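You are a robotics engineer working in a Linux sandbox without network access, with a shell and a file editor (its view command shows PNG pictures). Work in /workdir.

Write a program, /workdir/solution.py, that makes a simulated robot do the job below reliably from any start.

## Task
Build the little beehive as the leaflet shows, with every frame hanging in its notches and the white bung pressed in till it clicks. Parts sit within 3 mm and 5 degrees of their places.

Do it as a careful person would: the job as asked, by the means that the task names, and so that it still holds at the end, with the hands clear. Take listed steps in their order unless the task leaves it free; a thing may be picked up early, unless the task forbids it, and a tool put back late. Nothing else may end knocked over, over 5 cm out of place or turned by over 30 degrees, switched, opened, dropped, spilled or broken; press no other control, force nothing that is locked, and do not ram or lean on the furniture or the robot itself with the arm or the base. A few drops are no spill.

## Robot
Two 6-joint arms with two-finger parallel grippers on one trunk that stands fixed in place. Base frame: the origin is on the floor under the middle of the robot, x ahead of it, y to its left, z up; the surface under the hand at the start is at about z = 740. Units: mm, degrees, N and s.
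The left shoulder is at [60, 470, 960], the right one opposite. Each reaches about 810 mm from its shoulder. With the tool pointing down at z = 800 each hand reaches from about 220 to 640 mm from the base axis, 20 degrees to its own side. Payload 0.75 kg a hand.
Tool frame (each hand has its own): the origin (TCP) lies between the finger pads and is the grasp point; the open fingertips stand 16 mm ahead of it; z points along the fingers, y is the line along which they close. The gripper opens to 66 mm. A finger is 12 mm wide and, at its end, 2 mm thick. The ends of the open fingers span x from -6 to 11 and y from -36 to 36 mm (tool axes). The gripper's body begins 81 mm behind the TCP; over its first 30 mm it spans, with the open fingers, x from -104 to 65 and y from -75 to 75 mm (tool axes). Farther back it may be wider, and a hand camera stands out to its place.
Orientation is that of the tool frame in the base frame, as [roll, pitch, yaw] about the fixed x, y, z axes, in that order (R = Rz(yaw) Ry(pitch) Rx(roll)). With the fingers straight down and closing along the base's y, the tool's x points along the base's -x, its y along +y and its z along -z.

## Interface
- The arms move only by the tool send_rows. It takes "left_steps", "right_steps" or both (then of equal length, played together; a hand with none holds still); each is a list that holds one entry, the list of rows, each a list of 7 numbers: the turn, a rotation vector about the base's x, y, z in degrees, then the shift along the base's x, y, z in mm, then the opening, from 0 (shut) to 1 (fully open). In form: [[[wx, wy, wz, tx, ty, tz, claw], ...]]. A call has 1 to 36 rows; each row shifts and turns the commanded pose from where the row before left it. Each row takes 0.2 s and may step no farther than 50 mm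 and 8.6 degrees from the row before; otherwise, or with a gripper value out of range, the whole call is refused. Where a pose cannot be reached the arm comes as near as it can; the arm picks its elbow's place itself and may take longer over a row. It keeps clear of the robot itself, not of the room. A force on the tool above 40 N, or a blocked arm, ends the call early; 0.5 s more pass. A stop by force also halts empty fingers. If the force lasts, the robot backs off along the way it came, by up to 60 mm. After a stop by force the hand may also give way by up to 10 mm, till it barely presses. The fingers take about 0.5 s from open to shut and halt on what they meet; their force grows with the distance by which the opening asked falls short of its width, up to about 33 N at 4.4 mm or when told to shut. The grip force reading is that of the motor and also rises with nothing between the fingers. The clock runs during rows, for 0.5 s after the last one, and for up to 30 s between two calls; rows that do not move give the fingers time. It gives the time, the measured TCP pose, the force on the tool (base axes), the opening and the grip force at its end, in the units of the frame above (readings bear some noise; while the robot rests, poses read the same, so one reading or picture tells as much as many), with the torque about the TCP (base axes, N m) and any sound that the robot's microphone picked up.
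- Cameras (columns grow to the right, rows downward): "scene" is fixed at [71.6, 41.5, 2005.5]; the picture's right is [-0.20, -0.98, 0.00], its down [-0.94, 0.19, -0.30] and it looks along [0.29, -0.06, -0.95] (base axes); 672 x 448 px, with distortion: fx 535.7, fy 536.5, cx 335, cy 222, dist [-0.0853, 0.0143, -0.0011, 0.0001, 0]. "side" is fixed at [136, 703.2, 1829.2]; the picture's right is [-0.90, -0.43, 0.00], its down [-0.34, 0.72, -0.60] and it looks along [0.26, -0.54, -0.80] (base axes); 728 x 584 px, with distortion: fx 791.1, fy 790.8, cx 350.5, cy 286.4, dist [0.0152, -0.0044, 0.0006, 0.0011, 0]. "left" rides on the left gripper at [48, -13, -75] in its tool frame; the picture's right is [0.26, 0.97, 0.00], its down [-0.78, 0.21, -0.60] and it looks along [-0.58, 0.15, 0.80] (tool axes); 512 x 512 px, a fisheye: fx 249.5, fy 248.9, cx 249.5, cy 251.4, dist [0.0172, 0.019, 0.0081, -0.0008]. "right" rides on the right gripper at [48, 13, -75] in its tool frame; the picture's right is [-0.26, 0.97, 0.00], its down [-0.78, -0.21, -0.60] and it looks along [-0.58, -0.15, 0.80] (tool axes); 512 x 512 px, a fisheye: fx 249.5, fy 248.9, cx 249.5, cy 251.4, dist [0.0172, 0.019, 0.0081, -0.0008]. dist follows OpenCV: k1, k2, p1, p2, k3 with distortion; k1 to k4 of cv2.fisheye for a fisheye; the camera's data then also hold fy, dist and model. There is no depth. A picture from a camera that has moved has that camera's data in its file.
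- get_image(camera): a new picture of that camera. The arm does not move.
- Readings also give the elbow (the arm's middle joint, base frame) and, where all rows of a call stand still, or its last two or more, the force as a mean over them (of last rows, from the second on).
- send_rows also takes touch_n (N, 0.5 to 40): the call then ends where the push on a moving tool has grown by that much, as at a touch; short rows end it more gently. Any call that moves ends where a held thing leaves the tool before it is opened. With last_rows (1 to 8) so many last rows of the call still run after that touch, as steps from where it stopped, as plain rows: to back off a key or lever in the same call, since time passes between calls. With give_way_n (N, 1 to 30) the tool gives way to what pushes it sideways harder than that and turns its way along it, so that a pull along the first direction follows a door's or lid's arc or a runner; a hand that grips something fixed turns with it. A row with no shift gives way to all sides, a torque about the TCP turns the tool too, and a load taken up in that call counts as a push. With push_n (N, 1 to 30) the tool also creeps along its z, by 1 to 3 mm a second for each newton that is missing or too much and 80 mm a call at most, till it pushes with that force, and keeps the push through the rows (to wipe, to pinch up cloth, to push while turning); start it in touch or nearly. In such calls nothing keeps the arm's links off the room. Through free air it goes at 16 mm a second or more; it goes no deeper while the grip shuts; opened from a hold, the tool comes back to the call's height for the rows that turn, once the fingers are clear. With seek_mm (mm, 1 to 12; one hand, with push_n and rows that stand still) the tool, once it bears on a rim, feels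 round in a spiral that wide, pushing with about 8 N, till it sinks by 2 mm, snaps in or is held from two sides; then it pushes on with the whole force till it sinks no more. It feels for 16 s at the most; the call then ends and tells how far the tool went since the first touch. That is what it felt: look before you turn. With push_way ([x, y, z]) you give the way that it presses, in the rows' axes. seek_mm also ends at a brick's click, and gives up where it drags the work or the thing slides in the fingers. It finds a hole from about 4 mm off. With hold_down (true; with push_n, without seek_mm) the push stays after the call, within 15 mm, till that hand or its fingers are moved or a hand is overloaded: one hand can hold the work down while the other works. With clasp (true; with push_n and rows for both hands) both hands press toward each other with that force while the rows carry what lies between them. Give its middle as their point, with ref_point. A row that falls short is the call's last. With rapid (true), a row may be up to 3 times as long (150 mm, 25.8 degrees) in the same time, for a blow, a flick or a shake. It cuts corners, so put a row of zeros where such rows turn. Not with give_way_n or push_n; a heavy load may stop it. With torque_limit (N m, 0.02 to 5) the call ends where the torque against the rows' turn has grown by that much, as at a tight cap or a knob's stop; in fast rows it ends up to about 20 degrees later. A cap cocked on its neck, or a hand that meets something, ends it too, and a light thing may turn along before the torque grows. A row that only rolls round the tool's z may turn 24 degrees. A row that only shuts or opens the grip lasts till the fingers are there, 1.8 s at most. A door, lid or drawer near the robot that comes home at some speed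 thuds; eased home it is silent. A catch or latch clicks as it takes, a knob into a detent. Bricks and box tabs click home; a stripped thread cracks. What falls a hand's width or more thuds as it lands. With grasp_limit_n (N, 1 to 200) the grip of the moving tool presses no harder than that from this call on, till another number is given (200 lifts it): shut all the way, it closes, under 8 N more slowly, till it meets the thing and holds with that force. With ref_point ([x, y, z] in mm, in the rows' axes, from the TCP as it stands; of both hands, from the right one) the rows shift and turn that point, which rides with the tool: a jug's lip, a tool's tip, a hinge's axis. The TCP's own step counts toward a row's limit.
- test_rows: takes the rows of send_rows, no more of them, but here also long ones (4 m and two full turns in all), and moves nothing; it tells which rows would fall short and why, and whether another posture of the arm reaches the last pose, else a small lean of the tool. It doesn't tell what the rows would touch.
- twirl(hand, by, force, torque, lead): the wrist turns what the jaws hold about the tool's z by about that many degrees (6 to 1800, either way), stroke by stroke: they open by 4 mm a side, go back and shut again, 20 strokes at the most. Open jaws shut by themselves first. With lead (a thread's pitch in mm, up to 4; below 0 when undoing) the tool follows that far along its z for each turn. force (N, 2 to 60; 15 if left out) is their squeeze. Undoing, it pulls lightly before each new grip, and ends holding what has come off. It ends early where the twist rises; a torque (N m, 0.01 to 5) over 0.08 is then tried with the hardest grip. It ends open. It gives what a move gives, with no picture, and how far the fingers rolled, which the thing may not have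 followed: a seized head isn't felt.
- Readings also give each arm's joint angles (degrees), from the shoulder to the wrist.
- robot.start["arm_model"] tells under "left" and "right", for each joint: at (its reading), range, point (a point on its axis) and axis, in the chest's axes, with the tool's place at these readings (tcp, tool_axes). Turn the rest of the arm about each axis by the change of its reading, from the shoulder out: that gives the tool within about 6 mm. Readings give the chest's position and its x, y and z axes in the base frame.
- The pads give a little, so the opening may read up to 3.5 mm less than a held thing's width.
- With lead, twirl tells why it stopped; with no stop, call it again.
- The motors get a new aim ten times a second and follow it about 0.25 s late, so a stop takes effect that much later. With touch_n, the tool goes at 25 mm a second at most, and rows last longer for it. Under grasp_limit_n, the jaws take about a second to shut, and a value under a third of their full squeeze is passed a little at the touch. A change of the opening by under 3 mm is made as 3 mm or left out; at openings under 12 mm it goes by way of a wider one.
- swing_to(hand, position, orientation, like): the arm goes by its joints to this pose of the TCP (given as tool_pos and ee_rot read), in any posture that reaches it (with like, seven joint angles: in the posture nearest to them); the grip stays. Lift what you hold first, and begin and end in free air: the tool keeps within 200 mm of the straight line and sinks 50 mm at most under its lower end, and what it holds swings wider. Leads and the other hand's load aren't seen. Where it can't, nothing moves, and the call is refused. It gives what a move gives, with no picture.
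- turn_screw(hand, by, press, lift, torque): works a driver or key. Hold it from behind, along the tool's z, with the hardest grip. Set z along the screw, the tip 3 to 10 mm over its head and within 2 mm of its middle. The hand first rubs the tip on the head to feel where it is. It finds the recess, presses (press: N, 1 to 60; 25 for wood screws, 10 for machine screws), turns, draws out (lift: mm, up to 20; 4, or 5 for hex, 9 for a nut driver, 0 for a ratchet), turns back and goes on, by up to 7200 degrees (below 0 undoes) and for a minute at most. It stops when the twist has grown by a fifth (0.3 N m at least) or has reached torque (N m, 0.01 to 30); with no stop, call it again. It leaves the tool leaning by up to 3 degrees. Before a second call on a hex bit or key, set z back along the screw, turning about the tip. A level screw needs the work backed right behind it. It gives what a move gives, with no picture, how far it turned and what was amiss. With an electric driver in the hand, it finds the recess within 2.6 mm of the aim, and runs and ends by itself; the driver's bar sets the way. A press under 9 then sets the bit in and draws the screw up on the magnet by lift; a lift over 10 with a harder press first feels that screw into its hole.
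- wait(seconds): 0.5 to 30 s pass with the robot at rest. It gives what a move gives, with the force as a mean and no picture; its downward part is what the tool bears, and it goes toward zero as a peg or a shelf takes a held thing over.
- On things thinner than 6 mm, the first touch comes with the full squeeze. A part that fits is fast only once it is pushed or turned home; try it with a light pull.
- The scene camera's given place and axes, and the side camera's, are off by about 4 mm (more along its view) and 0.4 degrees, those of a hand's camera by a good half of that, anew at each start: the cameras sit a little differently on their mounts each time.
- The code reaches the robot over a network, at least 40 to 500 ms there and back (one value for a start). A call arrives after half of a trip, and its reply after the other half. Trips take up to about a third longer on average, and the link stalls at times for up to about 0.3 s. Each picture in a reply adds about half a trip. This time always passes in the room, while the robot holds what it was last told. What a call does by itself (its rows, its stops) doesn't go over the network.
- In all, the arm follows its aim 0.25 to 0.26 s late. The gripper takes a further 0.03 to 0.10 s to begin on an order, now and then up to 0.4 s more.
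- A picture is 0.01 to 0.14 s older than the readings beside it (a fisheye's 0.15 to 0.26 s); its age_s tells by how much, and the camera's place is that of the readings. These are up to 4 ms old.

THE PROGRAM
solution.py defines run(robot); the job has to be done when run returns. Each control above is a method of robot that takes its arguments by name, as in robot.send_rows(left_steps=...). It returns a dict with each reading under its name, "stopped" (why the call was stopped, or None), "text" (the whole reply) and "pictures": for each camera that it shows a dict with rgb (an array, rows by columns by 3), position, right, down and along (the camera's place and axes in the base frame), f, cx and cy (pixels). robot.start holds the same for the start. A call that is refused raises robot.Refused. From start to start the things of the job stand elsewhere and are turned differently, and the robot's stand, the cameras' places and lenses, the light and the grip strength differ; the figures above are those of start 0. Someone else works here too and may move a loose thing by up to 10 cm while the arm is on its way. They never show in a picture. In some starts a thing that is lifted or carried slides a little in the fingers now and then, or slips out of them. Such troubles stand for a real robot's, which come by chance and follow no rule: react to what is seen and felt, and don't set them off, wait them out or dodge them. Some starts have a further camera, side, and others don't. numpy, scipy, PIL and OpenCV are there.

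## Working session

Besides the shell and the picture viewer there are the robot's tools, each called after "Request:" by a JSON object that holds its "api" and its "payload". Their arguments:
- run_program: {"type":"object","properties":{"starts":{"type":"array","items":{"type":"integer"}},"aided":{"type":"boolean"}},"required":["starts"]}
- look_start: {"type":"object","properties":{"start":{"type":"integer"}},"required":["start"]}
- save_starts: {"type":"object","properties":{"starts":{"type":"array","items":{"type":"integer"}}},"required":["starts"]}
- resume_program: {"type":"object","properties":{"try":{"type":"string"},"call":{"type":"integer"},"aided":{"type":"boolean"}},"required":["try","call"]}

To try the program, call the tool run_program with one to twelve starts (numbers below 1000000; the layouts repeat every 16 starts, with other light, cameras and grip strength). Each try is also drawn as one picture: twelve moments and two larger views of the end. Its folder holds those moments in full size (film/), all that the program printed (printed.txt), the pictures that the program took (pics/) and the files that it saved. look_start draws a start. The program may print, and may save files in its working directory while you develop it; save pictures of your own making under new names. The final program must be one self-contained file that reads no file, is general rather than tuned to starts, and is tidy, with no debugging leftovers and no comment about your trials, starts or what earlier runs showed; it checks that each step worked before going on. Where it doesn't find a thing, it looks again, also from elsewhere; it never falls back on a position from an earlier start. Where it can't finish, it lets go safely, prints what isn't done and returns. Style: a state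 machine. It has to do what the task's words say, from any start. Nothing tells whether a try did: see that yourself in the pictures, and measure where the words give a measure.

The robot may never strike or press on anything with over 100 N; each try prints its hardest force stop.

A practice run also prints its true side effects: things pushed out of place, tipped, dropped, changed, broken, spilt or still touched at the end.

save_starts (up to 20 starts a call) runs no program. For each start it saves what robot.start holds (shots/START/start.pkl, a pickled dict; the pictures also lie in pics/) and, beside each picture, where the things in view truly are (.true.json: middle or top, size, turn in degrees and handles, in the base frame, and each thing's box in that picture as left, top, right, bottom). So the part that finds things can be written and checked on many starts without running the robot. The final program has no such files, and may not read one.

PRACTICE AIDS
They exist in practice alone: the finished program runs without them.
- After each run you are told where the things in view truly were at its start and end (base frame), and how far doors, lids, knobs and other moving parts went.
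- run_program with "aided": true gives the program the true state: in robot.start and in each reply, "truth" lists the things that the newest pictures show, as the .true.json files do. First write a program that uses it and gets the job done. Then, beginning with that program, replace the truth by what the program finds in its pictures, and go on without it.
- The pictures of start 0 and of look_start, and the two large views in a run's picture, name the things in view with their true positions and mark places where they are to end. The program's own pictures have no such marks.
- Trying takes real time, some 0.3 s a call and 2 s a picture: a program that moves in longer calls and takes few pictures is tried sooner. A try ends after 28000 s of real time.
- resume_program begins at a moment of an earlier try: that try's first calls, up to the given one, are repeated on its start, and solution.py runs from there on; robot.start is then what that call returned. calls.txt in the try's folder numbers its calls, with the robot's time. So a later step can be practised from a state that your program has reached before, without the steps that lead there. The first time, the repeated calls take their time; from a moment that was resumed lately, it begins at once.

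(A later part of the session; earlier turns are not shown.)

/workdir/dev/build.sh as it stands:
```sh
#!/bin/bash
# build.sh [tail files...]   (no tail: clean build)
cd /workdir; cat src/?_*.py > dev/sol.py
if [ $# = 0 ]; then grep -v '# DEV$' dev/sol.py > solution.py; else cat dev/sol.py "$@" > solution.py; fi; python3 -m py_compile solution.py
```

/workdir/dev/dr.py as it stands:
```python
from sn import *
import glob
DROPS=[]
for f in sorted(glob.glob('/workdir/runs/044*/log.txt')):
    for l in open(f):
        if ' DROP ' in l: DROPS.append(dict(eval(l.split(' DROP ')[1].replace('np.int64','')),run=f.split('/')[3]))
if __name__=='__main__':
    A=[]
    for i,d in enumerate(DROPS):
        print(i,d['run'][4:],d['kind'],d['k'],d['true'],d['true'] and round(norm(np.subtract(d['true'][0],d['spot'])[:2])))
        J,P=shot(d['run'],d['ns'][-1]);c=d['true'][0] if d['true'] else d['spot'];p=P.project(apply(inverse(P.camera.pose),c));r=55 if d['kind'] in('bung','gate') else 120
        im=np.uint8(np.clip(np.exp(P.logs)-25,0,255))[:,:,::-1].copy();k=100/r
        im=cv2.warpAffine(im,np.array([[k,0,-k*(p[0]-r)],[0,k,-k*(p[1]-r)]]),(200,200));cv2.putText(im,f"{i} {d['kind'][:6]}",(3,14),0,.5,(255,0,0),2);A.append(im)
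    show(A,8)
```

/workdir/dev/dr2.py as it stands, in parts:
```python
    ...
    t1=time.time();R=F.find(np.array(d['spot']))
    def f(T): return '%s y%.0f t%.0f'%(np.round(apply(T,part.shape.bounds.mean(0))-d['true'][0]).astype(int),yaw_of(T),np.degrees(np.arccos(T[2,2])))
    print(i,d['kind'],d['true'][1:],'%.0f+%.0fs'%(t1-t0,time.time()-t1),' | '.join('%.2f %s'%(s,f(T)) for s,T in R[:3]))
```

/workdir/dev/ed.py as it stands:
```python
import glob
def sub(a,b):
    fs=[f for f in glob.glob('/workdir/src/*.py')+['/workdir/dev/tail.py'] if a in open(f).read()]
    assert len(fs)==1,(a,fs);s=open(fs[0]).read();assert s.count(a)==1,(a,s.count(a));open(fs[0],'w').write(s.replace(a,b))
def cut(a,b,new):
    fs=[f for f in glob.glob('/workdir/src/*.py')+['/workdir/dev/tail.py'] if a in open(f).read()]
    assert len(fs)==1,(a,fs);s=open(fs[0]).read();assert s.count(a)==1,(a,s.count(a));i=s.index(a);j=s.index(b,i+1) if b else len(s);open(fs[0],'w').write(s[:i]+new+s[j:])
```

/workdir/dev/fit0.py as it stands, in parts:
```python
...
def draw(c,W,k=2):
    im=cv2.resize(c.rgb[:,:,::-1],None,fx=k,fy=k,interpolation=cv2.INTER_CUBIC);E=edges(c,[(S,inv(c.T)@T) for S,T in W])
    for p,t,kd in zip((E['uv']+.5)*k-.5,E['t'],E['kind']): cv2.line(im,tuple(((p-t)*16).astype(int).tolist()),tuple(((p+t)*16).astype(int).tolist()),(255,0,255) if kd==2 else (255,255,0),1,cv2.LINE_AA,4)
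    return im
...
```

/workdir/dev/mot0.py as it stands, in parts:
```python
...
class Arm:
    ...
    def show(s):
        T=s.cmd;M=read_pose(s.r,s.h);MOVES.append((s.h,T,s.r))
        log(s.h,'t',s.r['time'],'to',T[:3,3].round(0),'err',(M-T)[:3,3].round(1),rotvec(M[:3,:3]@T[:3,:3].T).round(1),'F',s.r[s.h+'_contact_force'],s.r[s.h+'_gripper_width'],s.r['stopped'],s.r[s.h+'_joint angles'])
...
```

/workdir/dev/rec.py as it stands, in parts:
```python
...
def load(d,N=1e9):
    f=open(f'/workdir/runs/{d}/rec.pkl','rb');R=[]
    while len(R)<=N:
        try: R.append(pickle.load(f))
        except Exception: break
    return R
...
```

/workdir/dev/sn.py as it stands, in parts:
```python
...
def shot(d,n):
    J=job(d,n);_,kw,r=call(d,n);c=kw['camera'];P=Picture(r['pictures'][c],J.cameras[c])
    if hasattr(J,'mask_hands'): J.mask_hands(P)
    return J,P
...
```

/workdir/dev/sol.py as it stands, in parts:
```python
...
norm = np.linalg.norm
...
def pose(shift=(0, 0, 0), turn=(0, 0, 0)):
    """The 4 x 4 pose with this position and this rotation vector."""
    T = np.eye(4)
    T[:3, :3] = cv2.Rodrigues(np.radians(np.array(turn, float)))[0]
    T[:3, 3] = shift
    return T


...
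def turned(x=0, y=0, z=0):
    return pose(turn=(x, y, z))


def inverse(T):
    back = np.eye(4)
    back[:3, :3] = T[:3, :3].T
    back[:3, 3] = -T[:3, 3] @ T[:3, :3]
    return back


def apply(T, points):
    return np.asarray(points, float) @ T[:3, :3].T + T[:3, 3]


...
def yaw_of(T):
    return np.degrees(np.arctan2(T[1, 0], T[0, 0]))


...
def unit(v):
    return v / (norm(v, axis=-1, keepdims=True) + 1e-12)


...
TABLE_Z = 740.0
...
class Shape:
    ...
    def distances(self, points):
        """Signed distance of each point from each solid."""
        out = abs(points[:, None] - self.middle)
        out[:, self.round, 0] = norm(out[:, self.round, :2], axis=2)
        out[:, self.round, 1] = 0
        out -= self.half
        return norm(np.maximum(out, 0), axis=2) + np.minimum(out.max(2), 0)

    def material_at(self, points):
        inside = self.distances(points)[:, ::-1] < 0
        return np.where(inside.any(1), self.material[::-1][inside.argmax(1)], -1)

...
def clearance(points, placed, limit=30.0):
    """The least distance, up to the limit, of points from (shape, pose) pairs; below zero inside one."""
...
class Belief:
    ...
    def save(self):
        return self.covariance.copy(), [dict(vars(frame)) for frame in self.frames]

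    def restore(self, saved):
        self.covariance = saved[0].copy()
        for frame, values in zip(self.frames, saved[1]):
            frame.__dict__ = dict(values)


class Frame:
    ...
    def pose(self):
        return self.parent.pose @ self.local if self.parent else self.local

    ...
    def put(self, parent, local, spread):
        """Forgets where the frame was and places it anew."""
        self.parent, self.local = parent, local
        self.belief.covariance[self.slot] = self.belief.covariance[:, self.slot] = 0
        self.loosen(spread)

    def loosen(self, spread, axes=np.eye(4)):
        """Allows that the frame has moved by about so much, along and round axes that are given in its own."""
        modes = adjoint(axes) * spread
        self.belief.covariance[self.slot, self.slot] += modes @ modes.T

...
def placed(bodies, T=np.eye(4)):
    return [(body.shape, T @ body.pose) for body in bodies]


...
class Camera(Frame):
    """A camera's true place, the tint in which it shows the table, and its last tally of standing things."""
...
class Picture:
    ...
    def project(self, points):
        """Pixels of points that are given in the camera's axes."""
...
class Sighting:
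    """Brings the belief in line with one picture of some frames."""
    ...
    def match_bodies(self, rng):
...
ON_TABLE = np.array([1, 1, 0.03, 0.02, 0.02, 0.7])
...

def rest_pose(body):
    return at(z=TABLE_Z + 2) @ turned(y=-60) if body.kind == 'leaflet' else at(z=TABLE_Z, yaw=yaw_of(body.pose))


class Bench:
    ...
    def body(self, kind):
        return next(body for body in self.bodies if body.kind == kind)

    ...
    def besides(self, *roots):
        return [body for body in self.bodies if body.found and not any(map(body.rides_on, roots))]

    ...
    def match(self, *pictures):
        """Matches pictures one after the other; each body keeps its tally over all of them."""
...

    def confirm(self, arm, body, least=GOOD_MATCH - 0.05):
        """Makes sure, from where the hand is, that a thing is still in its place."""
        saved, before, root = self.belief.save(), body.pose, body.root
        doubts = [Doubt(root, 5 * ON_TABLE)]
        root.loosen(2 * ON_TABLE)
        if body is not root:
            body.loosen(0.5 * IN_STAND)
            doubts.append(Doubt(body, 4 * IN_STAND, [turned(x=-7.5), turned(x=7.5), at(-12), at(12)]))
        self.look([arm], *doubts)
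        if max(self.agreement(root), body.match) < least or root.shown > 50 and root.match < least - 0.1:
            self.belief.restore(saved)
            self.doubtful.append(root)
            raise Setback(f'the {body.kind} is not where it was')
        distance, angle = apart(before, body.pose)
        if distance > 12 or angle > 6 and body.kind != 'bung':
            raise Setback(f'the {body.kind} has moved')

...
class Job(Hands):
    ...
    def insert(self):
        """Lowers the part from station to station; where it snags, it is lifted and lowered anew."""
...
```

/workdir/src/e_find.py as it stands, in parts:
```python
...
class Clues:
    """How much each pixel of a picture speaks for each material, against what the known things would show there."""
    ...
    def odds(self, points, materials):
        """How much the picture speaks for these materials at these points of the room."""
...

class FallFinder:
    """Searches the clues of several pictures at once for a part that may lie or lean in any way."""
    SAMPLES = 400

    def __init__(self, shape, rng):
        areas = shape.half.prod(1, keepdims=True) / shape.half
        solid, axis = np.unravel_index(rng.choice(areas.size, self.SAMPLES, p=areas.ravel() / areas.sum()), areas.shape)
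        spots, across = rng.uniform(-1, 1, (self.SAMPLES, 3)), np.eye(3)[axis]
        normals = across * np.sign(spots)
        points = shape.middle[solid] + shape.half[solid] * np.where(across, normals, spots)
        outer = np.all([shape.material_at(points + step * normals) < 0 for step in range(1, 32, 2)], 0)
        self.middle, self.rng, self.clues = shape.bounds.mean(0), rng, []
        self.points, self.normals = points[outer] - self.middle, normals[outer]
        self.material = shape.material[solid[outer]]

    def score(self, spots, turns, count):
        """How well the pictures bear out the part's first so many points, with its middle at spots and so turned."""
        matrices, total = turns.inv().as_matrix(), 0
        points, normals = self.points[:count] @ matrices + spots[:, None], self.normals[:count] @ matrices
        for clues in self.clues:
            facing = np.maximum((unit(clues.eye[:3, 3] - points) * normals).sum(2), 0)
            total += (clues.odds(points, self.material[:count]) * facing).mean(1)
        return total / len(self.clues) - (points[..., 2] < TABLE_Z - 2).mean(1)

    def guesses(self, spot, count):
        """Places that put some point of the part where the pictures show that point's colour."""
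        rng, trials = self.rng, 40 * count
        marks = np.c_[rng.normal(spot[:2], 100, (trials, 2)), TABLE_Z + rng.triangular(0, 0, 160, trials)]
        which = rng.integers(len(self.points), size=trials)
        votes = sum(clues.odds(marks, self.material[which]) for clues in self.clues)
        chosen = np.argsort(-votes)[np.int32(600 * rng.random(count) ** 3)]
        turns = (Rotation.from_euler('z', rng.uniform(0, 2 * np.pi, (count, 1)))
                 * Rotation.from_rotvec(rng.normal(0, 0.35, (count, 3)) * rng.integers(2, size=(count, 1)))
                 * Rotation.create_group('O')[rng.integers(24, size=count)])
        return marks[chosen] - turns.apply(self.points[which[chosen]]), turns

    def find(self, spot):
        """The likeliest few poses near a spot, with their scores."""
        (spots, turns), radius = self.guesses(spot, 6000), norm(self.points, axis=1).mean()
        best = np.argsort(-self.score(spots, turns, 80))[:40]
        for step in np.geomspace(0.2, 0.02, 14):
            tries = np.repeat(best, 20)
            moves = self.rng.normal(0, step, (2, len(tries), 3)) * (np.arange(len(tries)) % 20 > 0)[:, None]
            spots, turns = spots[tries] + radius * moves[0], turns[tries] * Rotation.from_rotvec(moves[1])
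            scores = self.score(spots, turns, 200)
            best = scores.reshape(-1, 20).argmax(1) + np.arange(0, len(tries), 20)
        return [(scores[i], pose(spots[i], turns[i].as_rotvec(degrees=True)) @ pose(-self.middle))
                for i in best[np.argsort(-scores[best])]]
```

```bash
cd /workdir/dev; export OMP_NUM_THREADS=1 OPENBLAS_NUM_THREADS=1; ./build.sh dev/tail.py; python3 dr.py; python3 -c "
import pickle;import sys;sys.path[:0]=['/workdir']
d=pickle.load(open('drops/3.pkl','rb'));print(type(d),len(d),[type(x) for x in d][:5])"; df -h /workdir | tail -1
```

```text
0 start10 bung 5 ([384.0, -193.0, 755.0], -105.0, 90) 64
1 start10 feeder 3 ([366.0, -115.0, 782.0], 74.0, 0) 22
2 start10 gate 7 ([300.0, -68.0, 16.0], 62.0, 63) 208
3 start10 frame 9 ([436.0, 231.0, 782.0], -86.0, 0) 51
4 start10 entrance wall 10 ([535.0, 346.0, 798.0], -103.0, 0) 16
5 start11 bung 9 ([413.0, -212.0, 750.0], 128.0, 0) 49
6 start11 feeder 7 ([373.0, -218.0, 757.0], -128.0, 90) 124
7 start11 gate 6 ([305.0, -90.0, 16.0], -165.0, 63) 161
8 start11 frame 4 ([369.0, 233.0, 808.0], -93.0, 0) 45
9 start11 entrance wall 3 ([496.0, 315.0, 798.0], -84.0, 0) 11
10 start15 bung 5 ([461.0, 53.0, 750.0], 157.0, 180) 57
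11 start15 crown board 7 ([375.0, -324.0, 751.0], -86.0, 0) 89
12 start3 bung 3 ([281.0, -245.0, 755.0], -129.0, 90) 23
13 start3 feeder 7 ([309.0, -141.0, 782.0], 116.0, 0) 71
14 start3 gate 8 ([351.0, 85.0, 766.0], -65.0, 180) 72
15 start3 frame 3 ([349.0, 267.0, 808.0], -78.0, 0) 21
16 start3 entrance wall 10 ([459.0, 335.0, 761.0], -168.0, 95) 74
17 start4 feeder 5 ([583.0, -153.0, 757.0], 155.0, 90) 22
18 start4 gate 8 ([221.0, 76.0, 751.0], -90.0, 90) 145
19 start4 frame 3 ([370.0, 324.0, 808.0], -81.0, 0) 42
20 start4 end wall 4 ([486.0, 212.0, 798.0], -90.0, 9) 49
21 start5 bung 5 ([301.0, -177.0, 750.0], 27.0, 0) 47
22 start5 crown board 11 ([489.0, -288.0, 751.0], -100.0, 0) 65
23 start5 gate 4 ([328.0, 12.0, 778.0], 31.0, 96) 34
24 start5 frame 3 ([386.0, 285.0, 808.0], -96.0, 0) 35
25 start5 side wall 7 ([566.0, 259.0, 796.0], -90.0, 22) 16
26 start6 bung 4 ([325.0, 16.0, 750.0], 79.0, 0) 16
27 start6 crown board 7 ([376.0, -353.0, 751.0], -100.0, 0) 54
28 start6 gate 9 ([381.0, 137.0, 746.0], -176.0, 69) 67
29 start6 frame 7 ([405.0, 359.0, 853.0], -100.0, 38) 80
30 start6 side wall 11 ([633.0, 339.0, 798.0], -87.0, 0) 62
31 start8 bung 10 ([595.0, 185.0, 750.0], 107.0, 0) 185
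32 start8 crown board 8 ([407.0, -318.0, 770.0], 106.0, 17) 71
33 start8 gate 8 ([477.0, 148.0, 749.0], -81.0, 69) 107
34 start8 frame 5 ([423.0, 508.0, 752.0], 147.0, 89) 196
35 start8 side wall 9 ([594.0, 253.0, 810.0], -90.0, 0) 131
<class 'dict'> 4 [<class 'int'>, <class 'int'>, <class 'int'>, <class 'int'>]
/dev/vda        252G   36G   46G  44% /
```

View /workdir/dev/a.png

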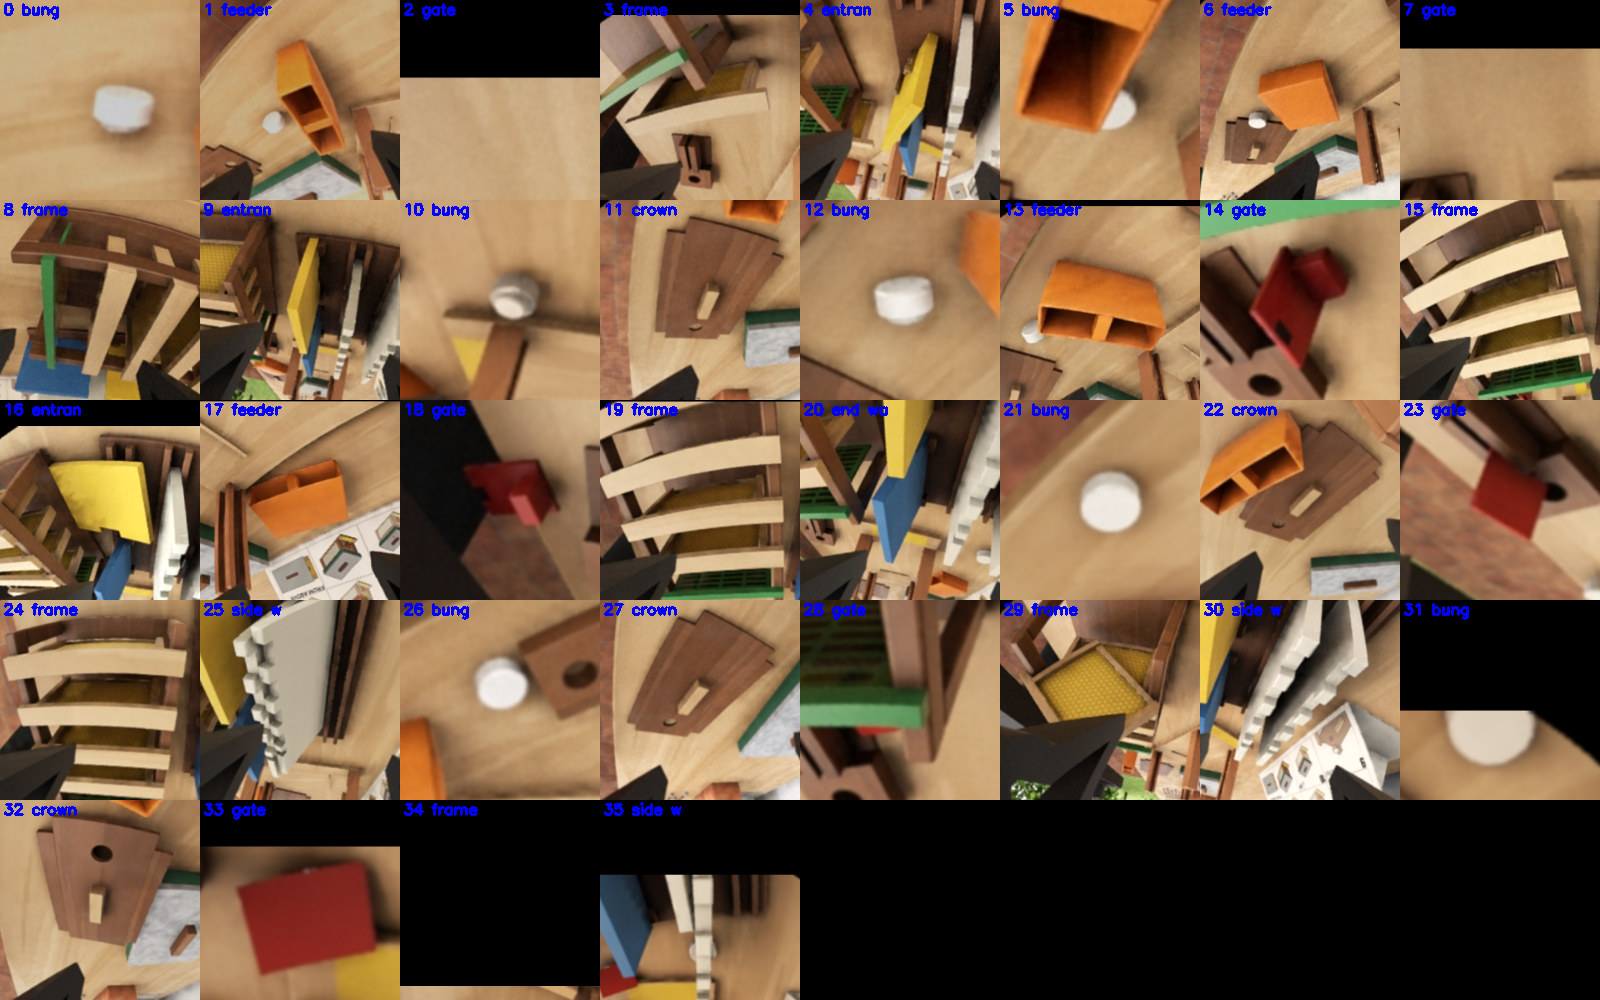

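```bash
cd /workdir/dev; export OMP_NUM_THREADS=1 OPENBLAS_NUM_THREADS=1; cat > /tmp/e.py <<'E'
import sys;sys.path.insert(0,'/workdir/dev')
from ed import *
cut('class FallFinder:',None,'''class FallFinder:
    """Searches the clues of several pictures at once for a part that may lie or lean in any way near a spot."""
    SAMPLES = 400
    QUARTER_TURNS = Rotation.create_group('O')

    def __init__(self, shape, spot, rng):
        areas = shape.half.prod(1, keepdims=True) / shape.half
        solid, axis = np.unravel_index(rng.choice(areas.size, self.SAMPLES, p=areas.ravel() / areas.sum()), areas.shape)
        inner, across = rng.uniform(-1, 1, (self.SAMPLES, 3)), np.eye(3)[axis]
        normals, curved = across * np.sign(inner), shape.round[solid] & (axis < 2)
        normals[curved], across[curved] = unit(inner[curved] * (1, 1, 0)), (1, 1, 0)
        points = shape.middle[solid] + shape.half[solid] * np.where(across, normals, inner)
        outer = np.all([(shape.material_at(points + step * normals) < 0) == (step > 0) for step in range(-1, 32, 2)], 0)
        self.shape, self.middle, self.spot, self.rng, self.clues = shape, shape.bounds.mean(0), spot, rng, []
        self.points, self.normals = points[outer] - self.middle, normals[outer]
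        self.material = shape.material[solid[outer]]

    def score(self, spots, turns, count):
        """How well the pictures bear out the part's first so many points, with its middle at spots and so turned."""
        matrices, total = turns.inv().as_matrix(), 0
        points, normals = self.points[:count] @ matrices + spots[:, None], self.normals[:count] @ matrices
        for clues in self.clues:
            facing = np.maximum((unit(clues.eye[:3, 3] - points) * normals).sum(2), 0)
            total += (clues.odds(points, self.material[:count]) * facing).mean(1)
        nearness = 1 / (1 + (norm(spots[:, :2] - self.spot, axis=1) / 250) ** 2)
        return nearness * total / len(self.clues) - (points[..., 2] < TABLE_Z - 2).mean(1)

    def guesses(self, count):
        """Places that put some point of the part where the pictures show that point's colour."""
        rng, trials = self.rng, 40 * count
        marks = np.c_[rng.normal(self.spot, 100, (trials, 2)), TABLE_Z + rng.triangular(0, 0, 160, trials)]
        which = rng.integers(len(self.points), size=trials)
        votes = sum(clues.odds(marks, self.material[which]) for clues in self.clues)
        chosen = np.argsort(-votes)[np.int32(600 * rng.random(count) ** 3)]
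        turns = (Rotation.from_euler('z', rng.uniform(0, 2 * np.pi, (count, 1)))
                 * Rotation.from_rotvec(rng.normal(0, 0.35, (count, 3)) * rng.integers(2, size=(count, 1)))
                 * self.QUARTER_TURNS[rng.integers(24, size=count)])
        return marks[chosen] - turns.apply(self.points[which[chosen]]), turns

    def climb(self, spots, turns, steps):
        """Improves each of some guesses, and gives them with their scores, the best first."""
        best, radius = np.arange(len(spots)), norm(self.points, axis=1).mean()
        for step in steps:
            tries = np.repeat(best, 20)
            moves = self.rng.normal(0, step, (2, len(tries), 3)) * (np.arange(len(tries)) % 20 > 0)[:, None]
            spots, turns = spots[tries] + radius * moves[0], turns[tries] * Rotation.from_rotvec(moves[1])
            scores = self.score(spots, turns, 200)
            best = scores.reshape(-1, 20).argmax(1) + np.arange(0, len(tries), 20)
        best = best[np.argsort(-scores[best])]
        return spots[best], turns[best], scores[best]

    def find(self):
        """The likeliest poses that look different, each with its score as a part of the best one."""
        spots, turns = self.guesses(6000)
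        best = np.argsort(-self.score(spots, turns, 80))[:60]
        spots, turns, _ = self.climb(spots[best], turns[best], np.geomspace(0.2, 0.03, 12))
        places = np.repeat([0, (norm(spots - spots[0], axis=1) > 20).argmax()], 24)
        flipped = turns[places] * self.QUARTER_TURNS[np.arange(48) % 24]
        spots, turns, scores = self.climb(spots[places], flipped, np.geomspace(0.1, 0.02, 8))
        found = []
        for spot, turn, score in zip(spots, turns.as_rotvec(degrees=True), scores):
            T = pose(spot, turn) @ pose(-self.middle)
            if all(self.shape.distances(apply(inverse(S) @ T, self.shape.edge)).min(1).max() > 3.5 for _, S in found):
                found.append((score / abs(scores[0]), T))
        return found[:12]
''')
sub('''    def confirm(self, arm, body, least''','''    def weigh(self, part, T, views):
        """Fits a part to some earlier views from a pose on. Gives how well its edges match, and where it then is."""
        saved, middle, tallies = self.belief.save(), apply(T, [part.shape.bounds.mean(0)]), []
        bodies = [part] + [body for body in self.besides(part) if clearance(middle, placed([body]), 90) < 90]
        for spread in (4, 2):
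            self.belief.restore(saved)
            part.put(None, T, 0 * ON_TABLE)
            part.loosen(spread * tumble_of(part), pose(part.shape.bounds.mean(0)))
            for view in views:
                Sighting(view, bodies).match_bodies(self.rng)
                tallies.append((part.shown, part.match))
            T = part.local
        self.belief.restore(saved)
        counts, matches = np.transpose(tallies[-len(views):])
        return counts @ matches / (counts.sum() + 10), counts.sum(), T

    def confirm(self, arm, body, least''')
sub('''def rest_pose(body):''','''def tumble_of(body):
    """The spread of a thing that may have moved by about a millimetre in any way."""
    return np.repeat([1, 130 / norm(np.ptp(body.shape.bounds, axis=0))], 3)


def rest_pose(body):''')
E
python3 /tmp/e.py; ./build.sh dev/tail.py
cat > dr4.py <<'E'
from dr import *
import time,multiprocessing as mp
def one(i):
    d=DROPS[i];t0=time.time();F=None;V=[]
    for n in d['ns']:
        J,P=shot(d['run'],n);part=J.bodies[d['index']];J.match(P);F=F or FallFinder(part.shape,np.array(d['spot'][:2]),J.rng);F.clues.append(Clues(P,J.besides(),J.table))
        if P.fisheye: V.append(P)
    for P in V: P.camera=Camera(J.belief,None,P.camera.pose,(.3,.3,.3,.1,.1,.1))
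    R=F.find();t1=time.time()
    W=[(s,*J.weigh(part,T,V)) for s,T in R];W.sort(key=lambda w:-w[1]-.3*w[0])
    def f(T): return '%s y%.0f t%.0f'%(np.round(apply(T,part.shape.bounds.mean(0))-d['true'][0]).astype(int),yaw_of(T),np.degrees(np.arccos(T[2,2])))
    part.put(None,W[0][3],0*ON_TABLE);part.found=True;A=[]
    for P in V:
        try: A.append(draw(J,P,w=260,kinds=[part.kind]) if part.kind not in('frame','side wall') else 1/0)
        except Exception:
            p=P.project(apply(inverse(P.camera.pose)@part.pose,part.shape.bounds.mean(0)));A.append(draw(J,P,(*(p-110),*(p+110)),w=260))
        cv2.putText(A[-1],str(i),(3,14),0,.5,(255,0,0),2)
    return ' '.join(map(str,[i,d['kind'],d['true'][1:],'%.0f+%.0fs'%(t1-t0,time.time()-t1),' | '.join('%.2f %.2f/%.0f %s'%(s,m,c,f(T)) for s,m,c,T in W[:3])])),A
if __name__=='__main__':
    A=[]
    for s,a in mp.Pool(2).imap(one,list(map(int,sys.argv[1:]))): print(s,flush=True);A+=a
    show(A,6)
E
python3 dr4.py 0 3 4 6 10 12 14 16 17 18 23 25 29 30 32 33 35 28
```

```text
0 bung (-105.0, 90) 4+1s 0.96 0.69/50 [ 8 11 -1] y-103 t90 | 0.84 0.70/50 [ 7 11 -1] y78 t92 | 0.92 0.58/62 [ 4 11  0] y88 t161
3 frame (-86.0, 0) 5+1s 1.00 0.75/346 [ 4 12  0] y-85 t0 | 0.91 0.76/351 [ 4 12  0] y95 t0 | 0.83 0.75/346 [ 4 12  0] y-85 t0
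4 entrance wall (-103.0, 0) 4+2s 1.00 0.72/179 [10 11 -1] y78 t0 | 0.85 0.74/245 [ 2 13  0] y-102 t0 | 0.83 0.68/245 [ 2 11 -1] y-102 t1
6 feeder (-128.0, 90) 5+1s 0.94 0.85/169 [2 3 0] y110 t91 | 1.00 0.82/218 [3 4 0] y94 t89 | 0.81 0.83/215 [3 4 0] y-92 t89
10 bung (157.0, 180) 4+1s 0.91 0.81/60 [9 2 0] y52 t177 | 1.00 0.78/50 [ 9  2 -5] y-16 t2 | 0.84 0.80/49 [ 9  2 -5] y166 t7
12 bung (-129.0, 90) 4+1s 1.00 0.79/49 [2 1 0] y52 t88 | 0.88 0.62/51 [-1  2  2] y-125 t88 | 0.80 0.60/53 [0 3 2] y135 t162
14 gate (-65.0, 180) 4+2s 1.00 0.76/127 [3 0 0] y-65 t179 | 0.62 0.64/116 [-14  -8   0] y-65 t1 | 0.48 0.63/115 [-14  -8   0] y-65 t1
16 entrance wall (-168.0, 95) 4+3s 0.82 0.78/226 [5 0 0] y-168 t96 | 0.82 0.65/234 [5 0 1] y12 t84 | 0.80 0.65/231 [5 0 0] y12 t84
17 feeder (155.0, 90) 5+1s 0.94 0.84/213 [ 3 -1 -1] y109 t90 | 1.00 0.82/213 [ 3 -1 -1] y128 t90 | 0.94 0.83/213 [ 4 -1 -1] y157 t89
18 gate (-90.0, 90) 4+1s 1.00 0.76/120 [4 0 0] y-91 t90 | 0.34 0.50/125 [5 1 0] y86 t92 | 0.24 0.25/121 [10 -8  6] y-91 t92
23 gate (31.0, 96) 4+1s 1.00 0.64/107 [ 4  4 -1] y30 t96 | 0.71 0.43/110 [ 8  7 -4] y13 t99 | 0.57 0.38/73 [16 -7 -7] y98 t35
25 side wall (-90.0, 22) 5+2s 0.82 0.55/305 [-3  7  2] y-90 t29 | 1.00 0.38/298 [-3 11  2] y90 t151 | 0.74 0.45/223 [  0  13 -10] y-90 t149
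29 frame (-100.0, 38) 5+2s 1.00 0.71/291 [-10   7   0] y80 t38 | 0.81 0.75/287 [-10   7   0] y-100 t38 | 0.84 0.41/302 [-9  5 -2] y-98 t142
30 side wall (-87.0, 0) 5+2s 0.87 0.44/166 [-11   5  -7] y92 t175 | 0.67 0.43/166 [-9  6 -8] y-87 t177 | 0.99 0.33/211 [-14   4  -7] y93 t11
32 crown board (106.0, 17) 5+1s 0.94 0.89/264 [  3  -6 -16] y105 t163 | 0.98 0.87/266 [  3  -6 -16] y-75 t163 | 0.94 0.85/376 [-1 -8 -1] y106 t17
33 gate (-81.0, 69) 4+2s 0.97 0.87/120 [ 2 -8 -1] y-80 t68 | 0.91 0.86/120 [ 2 -8 -1] y-80 t68 | 0.94 0.83/120 [ 2 -7 -1] y99 t112
35 side wall (-90.0, 0) 4+1s 0.87 0.74/194 [ 3 -8 -1] y-90 t1 | 0.91 0.67/199 [ 1 -8 -1] y-90 t178 | 1.00 0.59/196 [ 4 -7 -1] y90 t2
28 gate (-176.0, 69) 4+1s 1.00 0.73/51 [-12   6   3] y-176 t63 | 0.63 0.70/56 [-13   4   4] y3 t113 | 0.68 0.54/59 [-11   4   6] y-9 t113
```

View /workdir/dev/a.png

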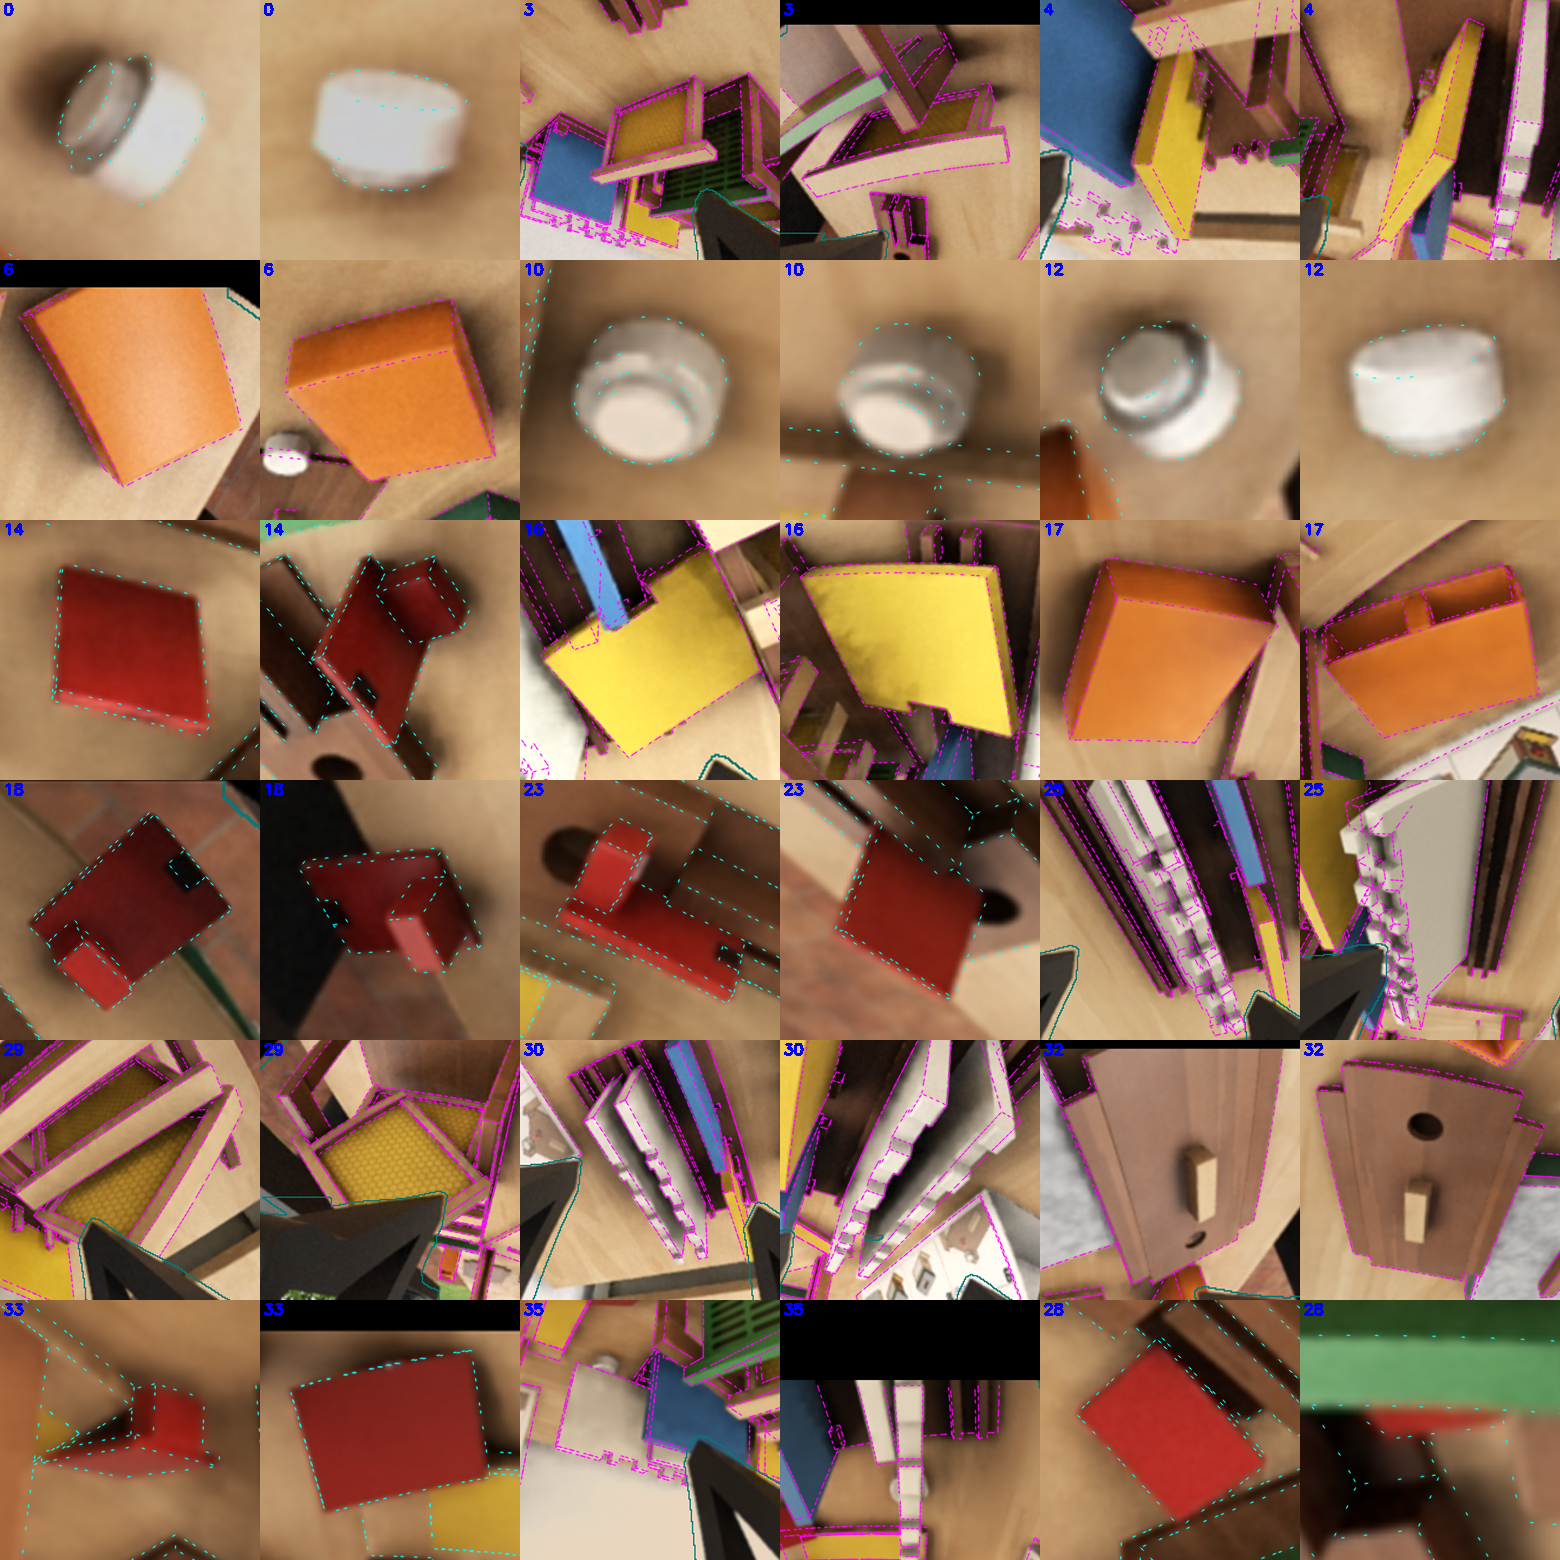

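```bash
cd /workdir/dev; export OMP_NUM_THREADS=1 OPENBLAS_NUM_THREADS=1; sed -i 's/W.sort(key=lambda w:-w\[1\]-.3\*w\[0\])/W.sort(key=lambda w:-(w[1]-.25)*(w[2]+10)*(1+w[0]))/; s/for s,m,c,T in W\[:3\]/for s,m,c,T in W[:int(os.environ.get("N",3))]/' dr4.py; sed -i "s/def f(T): return .*/def f(T): return '%s z%s y%.0f t%.0f'%(np.round(apply(T,part.shape.bounds.mean(0))-d['true'][0]).astype(int),np.int32(T[:2,2]*10),yaw_of(T),np.degrees(np.arccos(T[2,2])))/" dr4.py; python3 dr4.py 0 3 4 6 10 12 14 16 17 18 23 25 29 30 32 33 35 28; N=12 python3 dr4.py 17 30 | tr '|' '\n'
```

```text
0 bung (-105.0, 90) 5+1s 0.96 0.69/50 [ 8 11 -1] z[-9  2] y-103 t90 | 0.84 0.70/50 [ 7 11 -1] z[-9  1] y78 t92 | 0.92 0.58/62 [ 4 11  0] z[3 0] y88 t161
3 frame (-86.0, 0) 5+1s 1.00 0.75/346 [ 4 12  0] z[0 0] y-85 t0 | 0.91 0.76/351 [ 4 12  0] z[0 0] y95 t0 | 0.83 0.75/346 [ 4 12  0] z[0 0] y-85 t0
4 entrance wall (-103.0, 0) 5+2s 0.85 0.74/245 [ 2 13  0] z[0 0] y-102 t0 | 0.83 0.68/245 [ 2 11 -1] z[0 0] y-102 t1 | 1.00 0.72/179 [10 11 -1] z[0 0] y78 t0
6 feeder (-128.0, 90) 5+1s 1.00 0.82/218 [3 4 0] z[6 7] y94 t89 | 0.81 0.83/215 [3 4 0] z[6 7] y-92 t89 | 0.94 0.85/169 [2 3 0] z[-6 -7] y110 t91
10 bung (157.0, 180) 4+1s 0.91 0.81/60 [9 2 0] z[0 0] y52 t177 | 0.89 0.77/57 [9 2 0] z[0 0] y-125 t178 | 1.00 0.78/50 [ 9  2 -5] z[0 0] y-16 t2
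12 bung (-129.0, 90) 4+1s 1.00 0.79/49 [2 1 0] z[-7  5] y52 t88 | 0.88 0.62/51 [-1  2  2] z[ 8 -5] y-125 t88 | 0.91 0.57/56 [-2  1  1] z[5 6] y-45 t120
14 gate (-65.0, 180) 4+2s 1.00 0.76/127 [3 0 0] z[0 0] y-65 t179 | 0.62 0.64/116 [-14  -8   0] z[0 0] y-65 t1 | 0.48 0.63/115 [-14  -8   0] z[0 0] y-65 t1
16 entrance wall (-168.0, 95) 4+3s 0.82 0.78/226 [5 0 0] z[-1  9] y-168 t96 | 0.95 0.54/315 [3 1 7] z[-1  9] y12 t96 | 0.94 0.54/315 [3 1 7] z[-1  9] y12 t96
17 feeder (155.0, 90) 5+1s 0.94 0.84/213 [ 3 -1 -1] z[-9  4] y109 t90 | 1.00 0.82/213 [ 3 -1 -1] z[-9  4] y128 t90 | 0.94 0.83/213 [ 4 -1 -1] z[ 9 -4] y157 t89
18 gate (-90.0, 90) 4+1s 1.00 0.76/120 [4 0 0] z[9 0] y-91 t90 | 0.34 0.50/125 [5 1 0] z[9 0] y86 t92 | 0.24 0.25/121 [10 -8  6] z[8 5] y-91 t92
23 gate (31.0, 96) 4+1s 1.00 0.64/107 [ 4  4 -1] z[ 0 -9] y30 t96 | 0.71 0.43/110 [ 8  7 -4] z[ 1 -9] y13 t99 | 0.57 0.38/73 [16 -7 -7] z[-5 -1] y98 t35
25 side wall (-90.0, 22) 5+2s 0.82 0.55/305 [-3  7  2] z[-4  0] y-90 t29 | 0.74 0.45/223 [  0  13 -10] z[5 0] y-90 t149 | 1.00 0.38/298 [-3 11  2] z[4 0] y90 t151
29 frame (-100.0, 38) 5+2s 1.00 0.71/291 [-10   7   0] z[-6  1] y80 t38 | 0.81 0.75/287 [-10   7   0] z[-6  1] y-100 t38 | 0.84 0.41/302 [-9  5 -2] z[6 0] y-98 t142
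30 side wall (-87.0, 0) 4+1s 0.87 0.44/166 [-11   5  -7] z[0 0] y92 t175 | 0.67 0.43/166 [-9  6 -8] z[0 0] y-87 t177 | 0.99 0.33/211 [-14   4  -7] z[1 0] y93 t11
32 crown board (106.0, 17) 5+1s 0.94 0.85/376 [-1 -8 -1] z[-2  0] y106 t17 | 1.00 0.76/374 [-1 -7 -1] z[-2  0] y-75 t17 | 0.98 0.87/266 [  3  -6 -16] z[2 0] y-75 t163
33 gate (-81.0, 69) 4+2s 0.97 0.87/120 [ 2 -8 -1] z[-9  0] y-80 t68 | 0.91 0.86/120 [ 2 -8 -1] z[-9  0] y-80 t68 | 0.94 0.83/120 [ 2 -7 -1] z[9 0] y99 t112
35 side wall (-90.0, 0) 5+1s 0.87 0.74/194 [ 3 -8 -1] z[0 0] y-90 t1 | 0.91 0.67/199 [ 1 -8 -1] z[0 0] y-90 t178 | 0.74 0.66/217 [ 0 -9 -3] z[0 0] y90 t178
28 gate (-176.0, 69) 4+1s 1.00 0.73/51 [-12   6   3] z[0 8] y-176 t63 | 0.63 0.70/56 [-13   4   4] z[ 0 -9] y3 t113 | 0.67 0.52/75 [-10   3  11] z[0 9] y-1 t70
17 feeder (155.0, 90) 5+1s 0.94 0.84/213 [ 3 -1 -1] z[-9  4] y109 t90 
 1.00 0.82/213 [ 3 -1 -1] z[-9  4] y128 t90 
 0.94 0.83/213 [ 4 -1 -1] z[ 9 -4] y157 t89 
 0.94 0.82/213 [ 4 -1 -1] z[ 9 -4] y156 t89 
 0.85 0.83/217 [ 3 -1 -1] z[-9  4] y-43 t90 
 0.82 0.83/217 [ 3 -1 -1] z[-9  4] y-46 t90 
 0.81 0.81/215 [ 4 -1 -1] z[ 9 -4] y-21 t89 
 0.77 0.81/215 [ 4 -1 -1] z[ 9 -4] y-21 t89 
 0.80 0.54/190 [-3 14 -1] z[-4 -9] y70 t90 
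 0.79 0.54/179 [-12  -6  -1] z[-4 -9] y-147 t90 
 0.78 0.26/216 [-6  6 12] z[2 9] y-15 t90 
 0.81 0.10/251 [ 4 -5  2] z[3 9] y-46 t88
30 side wall (-87.0, 0) 5+2s 0.87 0.44/166 [-11   5  -7] z[0 0] y92 t175 
 0.67 0.43/166 [-9  6 -8] z[0 0] y-87 t177 
 0.99 0.33/211 [-14   4  -7] z[1 0] y93 t11 
 0.67 0.32/248 [ -2   9 -13] z[8 0] y-87 t117 
 0.83 0.32/208 [-10   0  -6] z[0 1] y90 t8 
 0.66 0.30/248 [ -7  13 -16] z[-8  0] y-87 t64 
 0.72 0.31/165 [-10 -11 -12] z[-1  0] y93 t171 
 0.90 0.26/259 [  2   6 -30] z[9 1] y95 t103 
 0.80 0.24/266 [-12   5   0] z[8 0] y91 t117 
 0.81 0.09/168 [ -2  14 -36] z[9 0] y-87 t67 
 0.87 0.09/301 [-19   2 -10] z[-9  0] y87 t71 
 1.00 0.11/313 [-12  -4 -37] z[-9  0] y89 t93
```

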